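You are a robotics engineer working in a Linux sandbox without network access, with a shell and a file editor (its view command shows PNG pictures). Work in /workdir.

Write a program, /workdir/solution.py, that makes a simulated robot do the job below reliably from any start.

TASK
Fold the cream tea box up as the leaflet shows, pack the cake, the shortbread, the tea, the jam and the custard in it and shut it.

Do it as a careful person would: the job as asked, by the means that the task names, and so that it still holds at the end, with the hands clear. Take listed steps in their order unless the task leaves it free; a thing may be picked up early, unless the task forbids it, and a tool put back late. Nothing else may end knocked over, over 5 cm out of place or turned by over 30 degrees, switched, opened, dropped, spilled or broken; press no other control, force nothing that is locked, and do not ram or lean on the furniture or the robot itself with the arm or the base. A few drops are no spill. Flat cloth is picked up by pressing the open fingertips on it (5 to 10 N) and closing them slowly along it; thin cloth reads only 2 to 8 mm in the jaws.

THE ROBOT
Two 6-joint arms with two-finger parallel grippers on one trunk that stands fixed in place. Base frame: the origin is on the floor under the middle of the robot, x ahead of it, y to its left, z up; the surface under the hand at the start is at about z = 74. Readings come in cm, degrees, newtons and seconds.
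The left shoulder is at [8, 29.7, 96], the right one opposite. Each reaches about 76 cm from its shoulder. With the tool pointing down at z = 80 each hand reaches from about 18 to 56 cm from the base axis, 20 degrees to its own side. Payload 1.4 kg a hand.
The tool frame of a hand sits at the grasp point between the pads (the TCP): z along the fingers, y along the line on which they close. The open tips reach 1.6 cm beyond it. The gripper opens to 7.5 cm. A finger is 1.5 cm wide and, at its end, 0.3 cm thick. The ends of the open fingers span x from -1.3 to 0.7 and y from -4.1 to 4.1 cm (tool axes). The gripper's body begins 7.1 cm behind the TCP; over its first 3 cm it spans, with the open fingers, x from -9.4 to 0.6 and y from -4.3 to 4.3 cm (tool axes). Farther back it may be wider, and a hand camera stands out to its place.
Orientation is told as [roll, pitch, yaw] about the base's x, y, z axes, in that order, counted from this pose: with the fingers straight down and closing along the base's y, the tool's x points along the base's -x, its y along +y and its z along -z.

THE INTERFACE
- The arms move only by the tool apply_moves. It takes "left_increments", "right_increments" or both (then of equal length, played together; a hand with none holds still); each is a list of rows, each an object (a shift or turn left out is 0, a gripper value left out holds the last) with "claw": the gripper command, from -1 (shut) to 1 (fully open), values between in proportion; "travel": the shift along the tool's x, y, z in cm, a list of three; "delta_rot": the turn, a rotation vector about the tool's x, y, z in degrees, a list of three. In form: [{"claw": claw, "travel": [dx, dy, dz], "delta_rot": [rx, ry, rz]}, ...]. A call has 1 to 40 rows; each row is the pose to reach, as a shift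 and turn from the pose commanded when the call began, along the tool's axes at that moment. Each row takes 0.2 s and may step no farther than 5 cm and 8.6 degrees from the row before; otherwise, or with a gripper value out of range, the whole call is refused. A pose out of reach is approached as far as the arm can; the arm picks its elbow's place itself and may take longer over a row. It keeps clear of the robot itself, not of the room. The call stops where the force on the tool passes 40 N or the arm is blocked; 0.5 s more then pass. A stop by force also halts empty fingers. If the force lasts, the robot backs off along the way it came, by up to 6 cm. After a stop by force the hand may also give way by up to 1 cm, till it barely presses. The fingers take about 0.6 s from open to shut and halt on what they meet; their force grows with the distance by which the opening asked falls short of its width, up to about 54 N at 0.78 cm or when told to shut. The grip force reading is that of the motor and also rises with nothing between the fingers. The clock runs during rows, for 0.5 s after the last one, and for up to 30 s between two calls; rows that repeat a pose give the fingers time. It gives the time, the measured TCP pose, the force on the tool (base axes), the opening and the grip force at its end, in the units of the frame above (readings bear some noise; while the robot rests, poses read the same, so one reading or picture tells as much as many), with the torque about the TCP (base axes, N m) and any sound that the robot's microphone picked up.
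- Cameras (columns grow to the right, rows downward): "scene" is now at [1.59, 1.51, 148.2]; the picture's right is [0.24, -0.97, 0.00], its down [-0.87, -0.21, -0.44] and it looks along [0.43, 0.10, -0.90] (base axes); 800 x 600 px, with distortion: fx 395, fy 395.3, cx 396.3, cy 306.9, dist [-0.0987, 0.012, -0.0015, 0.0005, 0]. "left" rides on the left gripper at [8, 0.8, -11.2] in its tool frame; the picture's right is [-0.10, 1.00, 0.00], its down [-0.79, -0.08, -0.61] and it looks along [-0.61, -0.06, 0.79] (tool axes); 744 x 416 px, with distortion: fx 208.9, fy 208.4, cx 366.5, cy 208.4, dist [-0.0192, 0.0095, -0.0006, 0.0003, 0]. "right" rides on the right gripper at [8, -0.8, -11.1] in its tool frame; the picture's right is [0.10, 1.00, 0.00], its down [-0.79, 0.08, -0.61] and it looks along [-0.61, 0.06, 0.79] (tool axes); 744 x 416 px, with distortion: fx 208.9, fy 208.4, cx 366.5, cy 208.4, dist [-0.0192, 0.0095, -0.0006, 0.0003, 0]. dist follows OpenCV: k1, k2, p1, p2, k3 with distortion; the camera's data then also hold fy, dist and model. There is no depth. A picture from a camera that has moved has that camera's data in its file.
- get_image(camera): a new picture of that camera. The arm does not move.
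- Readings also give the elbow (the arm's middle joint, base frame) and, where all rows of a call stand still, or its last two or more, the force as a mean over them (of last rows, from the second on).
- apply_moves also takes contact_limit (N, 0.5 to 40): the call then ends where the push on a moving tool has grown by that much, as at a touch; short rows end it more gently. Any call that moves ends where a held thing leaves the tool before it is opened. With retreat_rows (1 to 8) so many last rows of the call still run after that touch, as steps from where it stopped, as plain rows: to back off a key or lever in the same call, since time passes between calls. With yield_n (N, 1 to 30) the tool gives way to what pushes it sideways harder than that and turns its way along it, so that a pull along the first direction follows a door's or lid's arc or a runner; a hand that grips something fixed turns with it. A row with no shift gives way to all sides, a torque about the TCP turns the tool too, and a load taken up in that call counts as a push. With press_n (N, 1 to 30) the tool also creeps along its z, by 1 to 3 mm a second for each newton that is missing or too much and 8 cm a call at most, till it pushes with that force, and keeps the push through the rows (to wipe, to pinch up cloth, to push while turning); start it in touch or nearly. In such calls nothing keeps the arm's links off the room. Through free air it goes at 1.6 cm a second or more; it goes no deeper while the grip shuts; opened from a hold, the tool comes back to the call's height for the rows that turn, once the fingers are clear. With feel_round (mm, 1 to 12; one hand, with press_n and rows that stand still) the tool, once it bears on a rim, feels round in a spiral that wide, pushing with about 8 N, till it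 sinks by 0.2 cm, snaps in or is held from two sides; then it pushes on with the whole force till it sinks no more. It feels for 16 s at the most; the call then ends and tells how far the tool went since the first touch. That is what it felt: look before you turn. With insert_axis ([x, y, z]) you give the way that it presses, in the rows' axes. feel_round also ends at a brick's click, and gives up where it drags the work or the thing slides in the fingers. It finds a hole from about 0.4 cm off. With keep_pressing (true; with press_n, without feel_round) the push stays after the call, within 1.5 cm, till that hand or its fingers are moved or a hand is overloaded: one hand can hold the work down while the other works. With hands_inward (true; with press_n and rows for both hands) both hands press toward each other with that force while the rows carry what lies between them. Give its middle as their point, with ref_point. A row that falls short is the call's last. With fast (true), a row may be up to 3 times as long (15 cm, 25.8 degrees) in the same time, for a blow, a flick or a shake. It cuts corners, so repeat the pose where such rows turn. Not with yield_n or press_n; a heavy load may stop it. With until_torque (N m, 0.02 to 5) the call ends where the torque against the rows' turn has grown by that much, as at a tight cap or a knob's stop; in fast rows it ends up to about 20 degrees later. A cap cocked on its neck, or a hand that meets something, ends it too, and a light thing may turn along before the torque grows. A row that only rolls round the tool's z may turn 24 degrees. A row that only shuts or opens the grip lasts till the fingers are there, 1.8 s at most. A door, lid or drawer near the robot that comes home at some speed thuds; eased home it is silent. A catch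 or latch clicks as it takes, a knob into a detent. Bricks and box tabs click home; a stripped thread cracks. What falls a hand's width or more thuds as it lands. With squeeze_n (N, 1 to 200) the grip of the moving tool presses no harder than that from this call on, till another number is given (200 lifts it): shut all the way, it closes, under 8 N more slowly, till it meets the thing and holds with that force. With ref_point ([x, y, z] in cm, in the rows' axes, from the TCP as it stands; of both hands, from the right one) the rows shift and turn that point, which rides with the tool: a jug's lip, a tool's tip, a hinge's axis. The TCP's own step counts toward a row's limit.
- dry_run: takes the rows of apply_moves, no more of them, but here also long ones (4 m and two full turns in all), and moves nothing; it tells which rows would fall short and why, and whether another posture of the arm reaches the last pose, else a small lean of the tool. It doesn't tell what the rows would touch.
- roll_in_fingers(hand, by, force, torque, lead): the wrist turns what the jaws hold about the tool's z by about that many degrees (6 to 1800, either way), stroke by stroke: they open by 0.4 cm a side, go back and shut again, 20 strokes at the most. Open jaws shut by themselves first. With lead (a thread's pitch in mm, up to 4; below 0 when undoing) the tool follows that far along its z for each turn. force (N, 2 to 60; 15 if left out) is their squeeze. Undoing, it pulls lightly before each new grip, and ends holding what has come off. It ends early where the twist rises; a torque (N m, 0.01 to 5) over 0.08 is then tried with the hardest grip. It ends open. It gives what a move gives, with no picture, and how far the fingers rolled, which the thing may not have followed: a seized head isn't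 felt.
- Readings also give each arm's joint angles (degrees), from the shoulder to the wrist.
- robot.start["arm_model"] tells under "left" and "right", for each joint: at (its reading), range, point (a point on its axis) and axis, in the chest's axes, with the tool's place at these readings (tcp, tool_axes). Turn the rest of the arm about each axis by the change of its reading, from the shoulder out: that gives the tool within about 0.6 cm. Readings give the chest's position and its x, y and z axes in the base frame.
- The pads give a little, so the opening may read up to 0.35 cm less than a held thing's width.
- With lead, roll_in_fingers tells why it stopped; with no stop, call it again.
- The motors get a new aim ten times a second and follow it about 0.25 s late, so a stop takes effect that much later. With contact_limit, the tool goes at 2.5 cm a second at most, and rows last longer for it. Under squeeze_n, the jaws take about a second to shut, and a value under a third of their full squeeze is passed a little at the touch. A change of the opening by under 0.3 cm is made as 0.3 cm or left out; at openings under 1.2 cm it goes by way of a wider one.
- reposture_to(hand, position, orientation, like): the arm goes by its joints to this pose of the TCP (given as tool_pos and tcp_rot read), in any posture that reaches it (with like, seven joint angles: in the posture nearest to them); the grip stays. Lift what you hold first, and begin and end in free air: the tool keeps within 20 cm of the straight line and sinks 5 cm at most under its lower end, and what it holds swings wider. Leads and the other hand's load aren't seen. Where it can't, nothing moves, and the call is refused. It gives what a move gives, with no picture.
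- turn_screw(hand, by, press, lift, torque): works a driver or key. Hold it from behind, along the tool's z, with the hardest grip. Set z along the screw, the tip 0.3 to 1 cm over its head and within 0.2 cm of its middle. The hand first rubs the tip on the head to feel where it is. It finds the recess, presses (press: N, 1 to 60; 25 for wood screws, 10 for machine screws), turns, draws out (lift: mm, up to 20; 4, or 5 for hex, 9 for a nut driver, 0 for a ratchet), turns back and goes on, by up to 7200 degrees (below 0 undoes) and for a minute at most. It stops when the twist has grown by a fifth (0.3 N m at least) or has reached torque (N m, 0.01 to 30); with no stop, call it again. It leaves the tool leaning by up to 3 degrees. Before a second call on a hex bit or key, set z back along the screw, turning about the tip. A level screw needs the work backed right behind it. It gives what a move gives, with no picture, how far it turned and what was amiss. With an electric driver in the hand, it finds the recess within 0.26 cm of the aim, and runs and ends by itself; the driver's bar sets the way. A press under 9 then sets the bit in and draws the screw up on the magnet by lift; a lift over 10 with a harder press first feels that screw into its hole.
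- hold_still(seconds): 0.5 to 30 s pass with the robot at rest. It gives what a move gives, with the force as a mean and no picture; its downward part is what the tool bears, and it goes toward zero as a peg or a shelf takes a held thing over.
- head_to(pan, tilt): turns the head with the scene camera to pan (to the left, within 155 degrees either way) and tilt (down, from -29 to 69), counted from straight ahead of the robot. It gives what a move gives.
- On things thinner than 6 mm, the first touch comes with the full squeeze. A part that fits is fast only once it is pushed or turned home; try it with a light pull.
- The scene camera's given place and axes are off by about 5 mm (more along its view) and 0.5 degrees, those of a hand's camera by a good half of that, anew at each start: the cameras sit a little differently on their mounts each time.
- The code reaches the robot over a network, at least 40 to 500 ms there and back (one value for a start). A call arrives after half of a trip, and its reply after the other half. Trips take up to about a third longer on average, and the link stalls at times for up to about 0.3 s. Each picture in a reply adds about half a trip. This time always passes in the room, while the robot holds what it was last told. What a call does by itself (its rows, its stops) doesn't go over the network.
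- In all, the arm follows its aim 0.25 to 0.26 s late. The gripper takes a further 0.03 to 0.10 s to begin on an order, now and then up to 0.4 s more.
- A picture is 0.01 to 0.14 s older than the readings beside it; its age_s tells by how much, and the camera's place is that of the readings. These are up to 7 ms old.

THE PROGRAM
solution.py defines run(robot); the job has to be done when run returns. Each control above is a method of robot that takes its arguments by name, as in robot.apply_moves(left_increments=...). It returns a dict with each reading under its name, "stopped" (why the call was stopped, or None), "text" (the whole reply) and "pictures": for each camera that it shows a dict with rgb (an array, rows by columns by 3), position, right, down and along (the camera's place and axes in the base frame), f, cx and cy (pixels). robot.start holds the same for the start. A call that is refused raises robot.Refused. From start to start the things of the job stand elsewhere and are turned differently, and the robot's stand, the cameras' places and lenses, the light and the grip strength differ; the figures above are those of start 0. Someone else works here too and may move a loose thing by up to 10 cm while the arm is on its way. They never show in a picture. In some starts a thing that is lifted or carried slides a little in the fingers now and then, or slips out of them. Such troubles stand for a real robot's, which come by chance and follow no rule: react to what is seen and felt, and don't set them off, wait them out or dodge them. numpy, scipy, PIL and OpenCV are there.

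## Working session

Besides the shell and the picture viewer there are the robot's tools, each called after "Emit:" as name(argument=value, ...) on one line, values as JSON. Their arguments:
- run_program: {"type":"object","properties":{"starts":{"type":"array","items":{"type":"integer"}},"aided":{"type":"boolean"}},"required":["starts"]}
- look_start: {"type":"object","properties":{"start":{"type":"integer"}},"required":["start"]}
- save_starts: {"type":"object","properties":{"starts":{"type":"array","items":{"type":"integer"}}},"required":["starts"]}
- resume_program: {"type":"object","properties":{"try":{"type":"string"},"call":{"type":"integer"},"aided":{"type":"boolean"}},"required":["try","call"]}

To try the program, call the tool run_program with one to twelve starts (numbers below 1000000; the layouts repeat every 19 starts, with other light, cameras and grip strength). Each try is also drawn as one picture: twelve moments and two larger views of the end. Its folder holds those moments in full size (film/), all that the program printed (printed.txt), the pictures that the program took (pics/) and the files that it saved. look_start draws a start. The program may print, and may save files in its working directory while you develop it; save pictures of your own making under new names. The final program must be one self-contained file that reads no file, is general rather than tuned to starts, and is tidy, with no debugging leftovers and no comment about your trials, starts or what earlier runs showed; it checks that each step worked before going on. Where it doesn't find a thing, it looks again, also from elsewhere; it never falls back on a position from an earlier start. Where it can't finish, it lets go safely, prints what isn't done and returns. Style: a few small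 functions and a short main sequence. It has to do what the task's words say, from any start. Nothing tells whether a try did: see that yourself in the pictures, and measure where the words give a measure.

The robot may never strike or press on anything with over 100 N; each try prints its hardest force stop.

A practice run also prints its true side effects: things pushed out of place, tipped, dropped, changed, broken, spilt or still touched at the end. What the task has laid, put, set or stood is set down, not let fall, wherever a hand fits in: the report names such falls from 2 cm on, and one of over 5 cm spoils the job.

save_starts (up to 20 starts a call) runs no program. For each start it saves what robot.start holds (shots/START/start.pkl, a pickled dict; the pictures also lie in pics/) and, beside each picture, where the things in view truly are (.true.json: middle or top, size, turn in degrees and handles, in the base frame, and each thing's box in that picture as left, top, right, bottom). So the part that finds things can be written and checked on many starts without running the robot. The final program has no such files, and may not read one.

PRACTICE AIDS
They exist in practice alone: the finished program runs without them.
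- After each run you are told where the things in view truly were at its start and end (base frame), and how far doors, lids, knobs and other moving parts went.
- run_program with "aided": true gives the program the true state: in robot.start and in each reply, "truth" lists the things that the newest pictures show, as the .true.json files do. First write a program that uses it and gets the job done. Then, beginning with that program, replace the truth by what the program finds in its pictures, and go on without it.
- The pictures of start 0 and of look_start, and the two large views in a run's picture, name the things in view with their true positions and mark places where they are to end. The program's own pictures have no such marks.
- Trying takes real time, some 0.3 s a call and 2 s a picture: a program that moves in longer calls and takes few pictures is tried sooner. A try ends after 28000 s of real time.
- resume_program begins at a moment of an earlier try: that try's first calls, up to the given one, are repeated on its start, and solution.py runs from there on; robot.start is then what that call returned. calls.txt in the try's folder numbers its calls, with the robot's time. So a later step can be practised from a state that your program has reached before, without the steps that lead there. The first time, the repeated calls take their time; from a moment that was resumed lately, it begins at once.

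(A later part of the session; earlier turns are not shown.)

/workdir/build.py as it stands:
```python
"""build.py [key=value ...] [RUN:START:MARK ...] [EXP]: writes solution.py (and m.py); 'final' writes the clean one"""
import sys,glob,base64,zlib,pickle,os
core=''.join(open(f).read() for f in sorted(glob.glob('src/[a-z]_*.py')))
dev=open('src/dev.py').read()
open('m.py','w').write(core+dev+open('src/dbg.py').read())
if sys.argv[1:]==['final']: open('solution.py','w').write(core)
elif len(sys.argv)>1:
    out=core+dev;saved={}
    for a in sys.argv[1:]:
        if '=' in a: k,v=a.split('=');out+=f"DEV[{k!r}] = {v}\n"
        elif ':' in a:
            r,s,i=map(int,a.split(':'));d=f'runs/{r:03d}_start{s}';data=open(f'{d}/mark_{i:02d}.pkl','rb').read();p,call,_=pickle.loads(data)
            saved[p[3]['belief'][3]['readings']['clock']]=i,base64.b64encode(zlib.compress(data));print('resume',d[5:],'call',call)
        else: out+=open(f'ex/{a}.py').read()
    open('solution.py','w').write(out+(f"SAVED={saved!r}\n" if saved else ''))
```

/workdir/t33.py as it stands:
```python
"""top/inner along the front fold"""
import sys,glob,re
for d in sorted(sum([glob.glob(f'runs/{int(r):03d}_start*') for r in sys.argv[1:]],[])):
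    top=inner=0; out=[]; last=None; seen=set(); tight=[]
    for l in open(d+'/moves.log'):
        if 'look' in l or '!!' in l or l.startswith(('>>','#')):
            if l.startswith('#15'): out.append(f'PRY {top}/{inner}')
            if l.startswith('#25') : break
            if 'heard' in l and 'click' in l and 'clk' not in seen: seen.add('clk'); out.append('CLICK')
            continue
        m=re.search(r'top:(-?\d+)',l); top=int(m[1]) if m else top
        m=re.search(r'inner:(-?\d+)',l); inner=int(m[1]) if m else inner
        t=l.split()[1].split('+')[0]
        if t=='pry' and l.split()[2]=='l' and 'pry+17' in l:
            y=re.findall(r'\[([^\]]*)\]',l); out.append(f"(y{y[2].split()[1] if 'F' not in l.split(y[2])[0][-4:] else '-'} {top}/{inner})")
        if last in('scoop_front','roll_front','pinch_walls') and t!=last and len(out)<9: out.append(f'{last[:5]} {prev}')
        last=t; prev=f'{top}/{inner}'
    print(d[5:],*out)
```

```bash
cd /workdir; grep -B2 -A3 "!!" runs/088_start58/moves.log | cut -c1-220; grep -A9 "4.14 2.3" runs/088_start58/moves.log | cut -c1-170; python3 t33.py 83 | cut -c1-200; grep -h "40 N\|force" runs/083_start{61,75}/steps.log | cut -c1-250
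```

```text
103 close+2 l aim [17.6 20.7 0.7] tips [18.6 22.4 0.2] [16.4 18.9 0.2] F [-1. 0. 3.] w 4.18 2.5 |
104 close+2 l aim [17.6 20.7 0.7] tips [18.6 22.4 0.2] [16.4 18.9 0.2] F [-1. -0. 2.] w 4.14 2.3 |
 !! 105 put+12 stopped in row 2 (left hand): the held thing left the tool
106 put+12 l aim [17.6 20.7 4.] tips [18.5 22.4 3.5] [16.5 19.1 3.5] F [-2. 1. -2.] w 3.88 6.1 | cak [52.1 -2.8 76.5] tilt1
107 put+14 l aim [17.6 20.7 4.] tips [18.5 22.4 3.5] [16.5 19.1 3.5] F [-2. 1. -2.] w 3.88 5.9 |
110 put+14 l aim [14.3 52.6 4.] tips [14.4 54.4 4.] [14.5 50.6 4.1] F [5. 1. -1.] w 3.88 4.7 | cak [50.8 29.2 77.7] tilt5 cus [45.4 24. 75.2] 
104 close+2 l aim [17.6 20.7 0.7] tips [18.6 22.4 0.2] [16.4 18.9 0.2] F [-1. -0. 2.] w 4.14 2.3 |
 !! 105 put+12 stopped in row 2 (left hand): the held thing left the tool
106 put+12 l aim [17.6 20.7 4.] tips [18.5 22.4 3.5] [16.5 19.1 3.5] F [-2. 1. -2.] w 3.88 6.1 | cak [52.1 -2.8 76.5] tilt1
107 put+14 l aim [17.6 20.7 4.] tips [18.5 22.4 3.5] [16.5 19.1 3.5] F [-2. 1. -2.] w 3.88 5.9 |
110 put+14 l aim [14.3 52.6 4.] tips [14.4 54.4 4.] [14.5 50.6 4.1] F [5. 1. -1.] w 3.88 4.7 | cak [50.8 29.2 77.7] tilt5 cus [45.4 24. 75.2] 
111 put+20 l aim [14.3 52.6 3.4] tips [14.6 54.6 3.8] [14.7 50.7 3.8] F [-0. 1. 1.] w 3.88 5.1 |
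112 put+20 l aim [14.3 52.6 2.] tips [14.1 54.5 1.9] [14.2 50.6 1.9] F [1. 0. 2.] w 3.88 4.9 | cak [50.5 29.3 75.5] tilt5
113 put+20 l aim [14.3 52.6 0.9] tips [14.6 54.5 1.6] [14.7 50.6 1.6] F [-1. 0. 6.] w 3.91 4.2 | cak [50.9 29.3 75.2] 
114 put+20 l aim [14.3 52.6 0.1] tips [14.9 54.5 0.7] [15. 50.6 0.7] F [-2. 0. 9.] w 3.95 6.1 |
115 put+26 l aim [14.3 52.6 0.2] tips [14.6 55. -0.3] [14.7 50.1 -0.3] F [-1. -0. 3.] w 4.9 0.1 |
083_start54
083_start57 (y13.6 20/15) (y13.6 19/15) (y13.5 19/14) PRY 4/0 scoop 27/3 roll_ 97/55 pinch 71/109 CLICK pinch 72/109
083_start58 (y13.6 17/17) (y13.6 20/22) PRY 2/5 scoop 27/8 roll_ 98/52 pinch 76/95 pinch 76/104 pinch 79/102 CLICK
083_start59 (y13.7 19/16) (y13.7 17/16) (y13.7 19/19) PRY 4/3 scoop 26/6 roll_ 98/55 pinch 71/109 CLICK pinch 71/109
083_start60 (y13.7 20/16) (y13.7 18/14) (y13.3 20/14) PRY 3/1 scoop 30/4 roll_ 98/54 pinch 69/111 pinch 70/110 CLICK
083_start61 (y13.4 21/15) (y13.6 4/-1) (y13.5 20/14) PRY 4/0 scoop 29/3 roll_ 98/52 pinch 71/103 pinch 71/110 CLICK
083_start64 (y13.6 19/15) (y13.6 18/17) (y13.7 16/17) PRY 4/1 scoop 28/5 roll_ 97/51 pinch 78/92 pinch 76/104 pinch 78/102 CLICK
083_start65 (y13.1 23/14) (y13.1 6/-1) (y13.4 25/13) PRY 6/-1 scoop 29/2 roll_ 98/44 pinch 76/94 pinch 79/102 CLICK
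083_start68 (y13.9 18/18) (y13.7 19/21) PRY 2/4 scoop 26/8 roll_ 98/48 pinch 87/77 pinch 71/110 pinch 70/110 CLICK
083_start75 (y13.7 13/22) (y14.1 13/22) (y13.6 14/24) PRY 0/7 scoop 23/12 roll_ 98/53 pinch 73/100 pinch 71/110 CLICK
 !! 282 pry+17 stopped in row 10 (right hand): the force on the tool passed its limit at 40 N
>> Stopped while trying to fold the right side: stopped in row 10 (right hand): the force on the tool passed its limit at 40 N (the readings are from after the stop); the commanded pose is now the measured one
 !! 171 pry+17 stopped in row 10 (left hand): the force on the tool passed its limit at 40 N
>> Stopped while trying to lift the front edge: stopped in row 10 (left hand): the force on the tool passed its limit at 40 N (the readings are from after the stop); the commanded pose is now the measured one
```

```bash
cd /workdir; cat src/e_fold.py
```

```text
# ---------------------------------------------------------------- folding

class Bend(NamedTuple):
    """How far, how hard and how long a crease is bent, and the least angle at which it must stay."""
    end: float
    newtons: float
    seconds: float
    need: float


SIDE, WING, FLAP = Bend(150, 17, 30, 86), Bend(163, 4, 15, 90), Bend(110, 4, 0, 40)
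EARS = {'front': Bend(158, 1, 4, 76), 'back': Bend(165, 1, 10, 86)}


def inspect(rig, hand, y, names=(), guesses=(), camera=-X_AXIS):
    """Draws a hand back to where it hides nothing, and measures creases. Returns the sum of their angles."""
    rig.go(hand, leaning(hand, rig.spot(1, y, 12), camera, hand.opening), 10)
    look(rig, hand, names, guesses)
    return sum(map(rig.belief.angle, names))


class Crease:
    """A level crease of a panel, with waypoints in the plane across it: out from the crease, and up."""

    def __init__(self, rig, name, along=0):
        _, point, out, outline = BLANK.PANELS[name]
        axes, lengthwise = rig.belief.box()[1], np.abs([out[1], out[0], 0])
        self.length = ((np.array(outline) - point) @ out).max() - 0.3 * (name == 'inner')
        self.origin = rig.spot(*point, CARD / 2) + along * axes @ lengthwise
        self.out, self.camera = axes @ [*out, 0], -axes @ lengthwise
        self.outer = np.sign(frame(DOWN, self.camera)[:, 1] @ self.out)

    def way(self, place, gap, finger, roll=0, force=(0, 0)):
        """Puts a fingertip (1 the outer, -1 the inner) at a place, with the hand rolled inward by so many radians."""
        axes = frame(self.out * np.sin(roll) + DOWN * np.cos(roll), self.camera)
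        return Way(self.origin + place[0] * self.out + place[1] * Z_AXIS, axes, gap,
                   np.array([0, self.outer * finger * gap / 2, 1.6]), force[0] * self.out + force[1] * Z_AXIS)

    def span(self, inner, outer, force=(0, 0)):
        """Puts both fingertips at their places."""
        gap = np.subtract(outer, inner)
        return self.way(inner, np.hypot(*gap), -1, np.arctan2(gap[1], gap[0]), force)


def polar(radius, degrees):
    return radius * np.array([np.cos(np.radians(degrees)), np.sin(np.radians(degrees))])


def pry(rig, hand, crease, start, end=56, nips=(0.35, 0.7, 1.05)):
    """Bends a flat panel up: one finger presses behind the crease, the other catches the edge, and the hand rolls."""
    edge = polar(crease.length, start)
    back, bite = min(2.2, 6.85 - edge[0]), min(0.9, edge[1] + 0.42)

    def stance(degrees, opening=0):
        span = polar(crease.length, degrees) + [back - 0.2, 0]
        gap, roll = np.sqrt(span @ span - bite ** 2), np.arctan2(span[1], span[0]) - np.arcsin(bite / np.hypot(*span))
        return crease.way((0.2 - back, CARD / 2), max(gap, opening), -1, roll, (0, -20))._replace(opening=opening)

    astride, pinch = crease.way((OPEN / 4 - back, CARD / 2), OPEN, -0.5, -0.045), stance(start)
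    press(rig, hand, astride, 20, 7)
    for nip in nips:
        rig.move(hand, [pinch._replace(opening=2 * abs(pinch.on[1]) - nip)], 1, 2, squeeze_n=200)
        if hand.reading('gripper_force') > 9:
            break
    hand.opening = 0
    rig.move(hand, [stance(degrees) for degrees in np.linspace(start + 2, end, 10)], 1.5, squeeze_n=12)
    hand.opening = float(hand.reading('opening'))
    rig.move(hand, [stance(end, OPEN), astride.pressing(20)], 1.5, squeeze_n=200)
    rig.rise(hand, 8)


def crease_over(rig, hand, crease, start, bend):
    """Pushes a raised panel over with the outer finger, first by its edge, then by its face, and holds it there."""
    edge, radius, end = polar(crease.length, start), crease.length - 1.4, bend.end
    low = np.clip(edge[1] - 1.8, 0.2, radius)

    def face(degrees, off=0.2, push=4):
        return crease.way(polar(radius, degrees) + polar(off, degrees - 90), 3, 1, force=polar(push, degrees + 90))

    rig.reach(hand, crease.way(edge + [1.2, 1], OPEN, 1), 7)
    rig.trace(hand, [crease.way((edge[0] + 1.2, low), OPEN, 1)])
    ways = [crease.way((edge[0], low), OPEN, 1, force=(push, 0)) for push in (0, -4)]
    for degrees in np.arange(start + 8, 75, 8):
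        out, up = polar(crease.length, degrees)
        ways.append(crease.way((out, min(low + up - edge[1], radius)), 5, 1, force=(-4, 2)))
    rig.move(hand, ways, 0.7)
    push = 3
    for degrees in np.r_[np.arange(90, end - 5, 11), end]:
        for _ in range(3 if 105 < degrees < 140 else 1):
            way = face(degrees, push=push)
            rig.trace(hand, [way])
            if degrees < 105 or np.linalg.norm(hand.where(way.on) - way.point) < 0.6:
                break
            push = min(push + 1.2, 8)
    rig.move(hand, [face(end, push=bend.newtons)], 1)
    rig.wait(bend.seconds)
    rig.move(hand, [face(degrees, 0.4, 0) for degrees in np.linspace(end, 92, 5)]
             + [crease.way((1.5, up), 3, 1) for up in (radius + 1, 8)])


def fold_panel(rig, name, along, holder, bend):
    """Creases a flat panel with the right hand till it stays up at an angle, while the left one holds the card."""
    ends, enough = itertools.count(bend.end + 6, 6), itertools.chain((16, 15, 14), itertools.cycle((10, 18)))

    def act():
        hold(rig, rig.left, *holder)
        crease, angle = Crease(rig, name, along), max(rig.belief.angle(name), 0)
        if angle < next(enough):
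            pry(rig, rig.right, crease, angle)
        else:
            end = min(next(ends), 174) if angle > 32 else bend.end
            crease_over(rig, rig.right, crease, max(angle, 15), bend._replace(end=end))

    def check():
        aside, camera = {SIDE: (-15, -Y_AXIS), WING: (-32, -Y_AXIS), FLAP: (-34, -X_AXIS)}[bend]
        ears = [child for child in BLANK.NAMES if BLANK.PANELS[child][0] == name]
        shapes = [(angle, *[ear] * len(ears)) for angle in range(0, 115, 4)
                  for ear in ((0, -15, -30, -45) if ears and angle > 75 else (0,))]
        inspect(rig, rig.right, aside, [name] + ears, shapes, camera)
        return rig.belief.angle(name) > bend.need

    persist(rig, f'fold the {name}', act, check, 14)


def swing_ear(rig, hand, s, t, bend):
    """Swings an ear in, pinches it against its side and sets that upright. s and t are the signs of its X and Y."""
    box = rig.belief.box()[1]
    axes = frame(DOWN * np.cos(0.58) - t * box[:, 1] * np.sin(0.58), t * box[:, 1])
    outer = np.sign(axes[:, 1] @ box[:, 0]) * s

    def way(inward, ahead, gap, finger, z=1.6, force=(0, 0)):
        """Puts a finger's leading edge so far inward of the ear's crease, and ahead of it along the unfolded ear."""
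        return Way(rig.spot(s * (9.65 - inward), t * (7.82 + ahead), z), axes, gap,
                   np.array([-0.6, outer * finger * gap / 2, 1.6]), box @ [-s * force[0], t * force[1], 0])

    def arc(degrees, radius, finger):
        ahead, inward = polar(radius, degrees) + polar(1, degrees - 90) * [0.5, 0.15]
        gap = 4 if finger > 0 else inward + np.interp(degrees, (120, 135), (3.3, 0.25))
        return way(inward, ahead, gap, finger, force=polar(bend.newtons, -degrees))

    rig.reach(hand, way(-5, 2.8, 7, 1, 6.5), 8)
    rig.trace(hand, [way(-5, 2.8, 7, 1), way(-3, 3.6, 5.5, 1)], 1)
    rig.trace(hand, [arc(degrees, 4.7, 1) for degrees in (0, 15, 30, 45, 60, 75, 90, 100, 110)], 3)
    rig.move(hand, [arc(75, 4.7, 1), arc(50, 4.9, 1), way(3, 6, 4, 1), way(1.8, 6, 5.1, -1)])
    for group in ((40, 70, 90), (105, 120), np.linspace(135, bend.end, 3)):
        rig.trace(hand, [arc(degrees, np.interp(degrees, (70, 135), (2.8, 4.2)), -1) for degrees in group], 3)
    rig.wait(bend.seconds)
    easing = [arc(degrees, 4.2, -1).pressing(0) for degrees in (145, 130, 110, 90, 65)]
    rig.move(hand, easing + [way(3.8, 3.5, 7, -1, 8)])
    if t > 0:
        rig.move(hand, [way(-2.6, -4, 0, 1, 8)])
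        rig.trace(hand, [way(inward, -4, 0, 1, 4.1, (1, 0)) for inward in (-2.6, -1.4, -0.4)], 1)
        rig.move(hand, [way(-2, -4, 0, 1, z) for z in (4.1, 8)])


def fold_ears(rig, hand, helper, holder, end):
    """Folds in the two ears at the front or the back end."""
    t, bend = 1 if end == 'front' else -1, EARS[end]
    for s, side in ((1, 'left'), (-1, 'right')):
        name = f'{side} {end} ear'

        def act():
            hold(rig, helper, *holder)
            swing_ear(rig, hand, s, t, bend)

        def check():
            return inspect(rig, hand, 16 * t, [name], range(-50, 115, 5)) > bend.need

        persist(rig, f'fold the {name}', act, check)


def scoop_front(rig, hand):
    """Scoops the front up with the outer finger and bends it over the ears."""
    crease = Crease(rig, 'front')
    rig.reach(hand, crease.way((12.3, 2), OPEN, 1, -0.7), 8)
    rig.trace(hand, [crease.way(place, OPEN, 1, -0.7) for place in ((12.3, 0.25), (11.9, -0.4))], 1)
    rig.move(hand, [crease.way((9.2, -0.4), OPEN, 1, -0.7)], 1)
    rig.move(hand, [crease.way(polar(9, degrees), OPEN - degrees / 29, 1, degrees / 290 - 0.7)
                    for degrees in (10, 20, 30, 45, 60, 75, 85)], 1.5)
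    arc = [crease.way(polar(4.1, degrees) + [0.8, 5.4], 4.5, 1, -0.4) for degrees in (115, 135, 155, 175)]
    rig.trace(hand, arc)
    rig.wait(3)
    rig.move(hand, arc[::-1] + [crease.way(place, 4.5, 1, -0.4) for place in ((4, 9), (6, 12))])


def inner_point(front, curl, off=0.2):
    """In the front crease's plane: where to push the inner wall, which is curled over by so many degrees."""
    return (polar(5.31, front) + polar(0.67, front + min(0.7 * curl, 85))
            + polar(np.interp(curl, (50, 90), (3.3, 3.9)), front + curl) + polar(off, front + curl - 90))


def roll_front(rig, hand):
    """Rolls the inner wall over the ears with the inner finger, while the outer one backs the front wall."""
    crease = Crease(rig, 'front')
    start, rest = rig.belief.angle('front'), rig.belief.angle('top') + rig.belief.angle('inner')

    def level(front, curl, off=0.2, push=0):
        place = inner_point(front, curl, off)
        gap = min(6, np.interp(curl, (110, 145), (1.4, 0.4)) - place[0]) if curl > 100 else 6
        return crease.way(place, gap, -1, force=(0, -push))

    def cupped(curl):
        place = inner_point(87, curl)
        return crease.span(place, (0.45, min(3.8, place[1])), (0, -2))

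    curls = np.arange(155, max(rest + 13, 47), -14)[::-1]
    if rest < 75:
        rig.reach(hand, level(start, rest, 2.5).shifted(Z_AXIS), 12)
        uptake = np.linspace((start, rest), (max(start, 76), max(rest + 8, 42)), 3)
        rig.trace(hand, [level(*angles) for angles in uptake], 1)
        ways = [level(np.interp(curl, (60, 130), (78, 87)), curl, push=2) for curl in curls]
    else:
        behind = [crease.way(polar(4, front) + [0.3, 0], OPEN, 1, -0.75) for front in np.linspace(start, 87, 3)]
        rig.reach(hand, behind[0].shifted(3.5 * crease.out), 12)
        rig.trace(hand, behind)
        ways = [cupped(curl) for curl in np.r_[min(rest, 125), curls[:-1], 155]]
    for way in ways:
        rig.trace(hand, [way], squeeze_n=10)
        if (hand.where(way.on) - way.point)[2] > 1.6:
            raise Stopped('the inner wall is caught on the ears')


def pinch_walls(rig, hand, crease):
    """Squeezes the front and inner walls together, rocking the tabs off the floor. True if a light squeeze did it."""
    hand.opening = 0
    for squeeze, height, roll in ((8, 1.7, 0), (16, 1.7, 0), (28, 1.9, -0.16), (36, 2, -0.08), (46, 2.2, 0)):
        rig.move(hand, [crease.way((-0.35, height), 0, 0, roll)], 1, 10, squeeze_n=squeeze)
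        if hand.reading('opening') < 0.98:
            return squeeze < 20


def lock_tabs(rig, hand):
    """Pinches the walls together, so that the tabs are over their slots, and wipes the inner wall down."""
    crease, clicks = Crease(rig, 'front'), rig.clicks
    for _ in range(4):
        if pinch_walls(rig, hand, crease):
            break
        hand.opening = float(hand.reading('opening'))
        rig.move(hand, [crease.way((0.2, 1.9), hand.opening + 0.9, 1)], 1, 3, squeeze_n=200)
    if not 0.7 < hand.reading('opening') < 1:
        raise Stopped('the two walls are not together between the fingers')
    for newtons in (10, 16, 22):
        if rig.clicks == clicks:
            rig.move(hand, [crease.way((-0.35, 0.3), 0, 0, force=(0, -newtons))], 1, 3, squeeze_n=16)


def release_front(rig, hand, helper):
    """Eases off, opens the fingers inside the box and lifts them out, while the other hand holds the box down."""
    crease, hand.trim = Crease(rig, 'front'), np.zeros(6)
    rig.move(hand, [hand.aimed()._replace(point=hand.where())], rest=2)
    rig.move(helper, [helper.aimed().pressing(20)])
    hand.opening = float(hand.reading('opening'))
    low, gap = hand.where()[2] - TABLE, max(hand.opening, 1.5)
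    stages = ((0.4, low, gap), (0.9, low + 0.5, 7), (0.9, max(low + 2, 8), 7))
    rig.move(hand, [crease.way((out, up), gap, 1) for out, up, gap in stages], 1.5, squeeze_n=200)


def seat_tabs(rig, hand):
    """Presses the front wall's top down, so that the tabs go right home."""
    way = leaning(hand, rig.spot(0, 7.6, 5.6), rig.belief.box()[1][:, 1], 1.5)
    rig.reach(hand, way.shifted(1.2 * Z_AXIS))
    for newtons in (3, 12, 20, 26):
        rig.move(hand, [way.pressing(newtons)], 1, 3)
    rig.rise(hand, 10)


FRONT = ['front', 'top', 'inner']
FRONT_SHAPES = [(0, top, 0) for top in range(0, 30, 5)] + [(90, 90, 90), (90, 79, 101)] + [
    (front, 0.6 * curl, 0.4 * curl) for front in range(20, 91, 10) for curl in range(20, 150, 15)]


def lift_front_edge(rig, holder):
    """Pries the front's free edge up for a finger to get under it, too little to weaken the inner wall's crease."""
    def act():
        hold(rig, rig.right, *holder)
        pry(rig, rig.left, Crease(rig, 'inner', -2.3), max(rig.belief.angle('top'), next(lifts)), 47, [0.3])

    lifts = itertools.count(0, 4)
    for _ in range(3):
        attempt(rig, 'lift the front edge', act)
        if attempt(rig, 'look at it', lambda: inspect(rig, rig.left, 22, ['top'], range(0, 40, 2)) > 4):
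            break


def fold_front(rig, holder):
    """Raises the front wall and rolls it over the ears till its tabs click."""
    belief, hand, scoops, rig.clicks = rig.belief, rig.left, itertools.count(), 0

    def slope():
        return sum(map(belief.angle, FRONT))

    def stands():
        rolled_over = inspect(rig, hand, 16, FRONT, FRONT_SHAPES) > 220
        return belief.angle('front') > 84 and (rolled_over or rig.clicks)

    def act():
        if slope() < 20 and next(scoops):
            lift_front_edge(rig, holder)
        hold(rig, rig.right, *holder)
        if slope() < 55:
            return scoop_front(rig, hand)
        try:
            roll_front(rig, hand)
            lock_tabs(rig, hand)
        except Stopped as why:
            print(f'Stopped while rolling the front wall over: {why}')
        release_front(rig, hand, rig.right)

    def check():
        if stands():
            seat_tabs(rig, hand)
            return stands() and rig.clicks

    persist(rig, 'lock the front wall', act, check, 10)
    belief.lock(FRONT + ['left side', 'right side', 'left front ear', 'right front ear'])


def fold_tray(rig):
    """The leaflet's steps 2 to 5: sides up, ears in, front wall up and rolled over."""
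    at_front, at_back = (-2.5, 11, -20), (-2.5, -6.8, 30)
    lift_front_edge(rig, at_back)
    for name, x in (('left side', CLOSE_IN), ('right side', FARTHER_OUT)):
        slide_box(rig, (x, FOLDING_Y), 11)
        fold_panel(rig, name, -4.5, at_front, SIDE)
    fold_ears(rig, rig.right, rig.left, at_front, 'back')
    clear_the_way(rig)
    fold_ears(rig, rig.left, rig.right, at_back, 'front')
    fold_front(rig, at_back)


LID = ['back', 'lid']
LIFTED_SHAPES = [(back, lid) for back in range(0, 40, 3) for lid in range(0, 40 - back, 6)]


def lid_point(back, lid, reach, off=0):
    """In the back crease's plane: the point so far along the lid, and so far off its outer face."""
    return polar(5.31, back) + polar(reach, back + lid) + polar(off + CARD / 2, back + lid - 90)


def lift_lid(rig, hand):
    """Takes the flap and creases the back wall with it, so that the lid stays clear of the table."""
    hold(rig, rig.left, -2.5, 0, -20)
    crease = Crease(rig, 'back')

    def way(back, gap, depth=2.6):
        slope = min(back - 36, 35)
        return crease.way(lid_point(back, 0, 15.3, -CARD / 2) + polar(depth, slope + 90), gap, 0, np.radians(slope))

    start = max(rig.belief.angle('back'), 0)
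    rig.reach(hand, way(start, 4, 6), 8)
    rig.trace(hand, [way(start, 4)])
    rig.move(hand, [way(start, 0)], rest=4, squeeze_n=8)
    rig.move(hand, [way(back, 0) for back in np.linspace(start, 64, 9)])
    rig.move(hand, [way(back, 0) for back in (55, 45, 35, 25, 18)] + [way(18, 3), way(18, 3, 7)], squeeze_n=200)


def crease_lid(rig):
    """Creases the flap, the wings and the back wall while the lid can still be pressed on the table."""
    clear_the_way(rig)
    slide_box(rig, (FARTHER_OUT, PACKING_Y), 1)
    fold_panel(rig, 'flap', -2, (-2.5, -4.5, -25), FLAP)
    for name, x in (('right wing', FARTHER_OUT), ('left wing', CLOSE_IN)):
        slide_box(rig, (x, PACKING_Y), 1)
        fold_panel(rig, name, -24.3, (-2.1, -9.3, -22, 28), WING)
    persist(rig, 'raise the back wall', lambda: lift_lid(rig, rig.right),
            lambda: inspect(rig, rig.right, -36, LID, LIFTED_SHAPES) > 13)
```

```bash
cd /workdir; python3 build.py cheat=0
```

```text
(no output)
```

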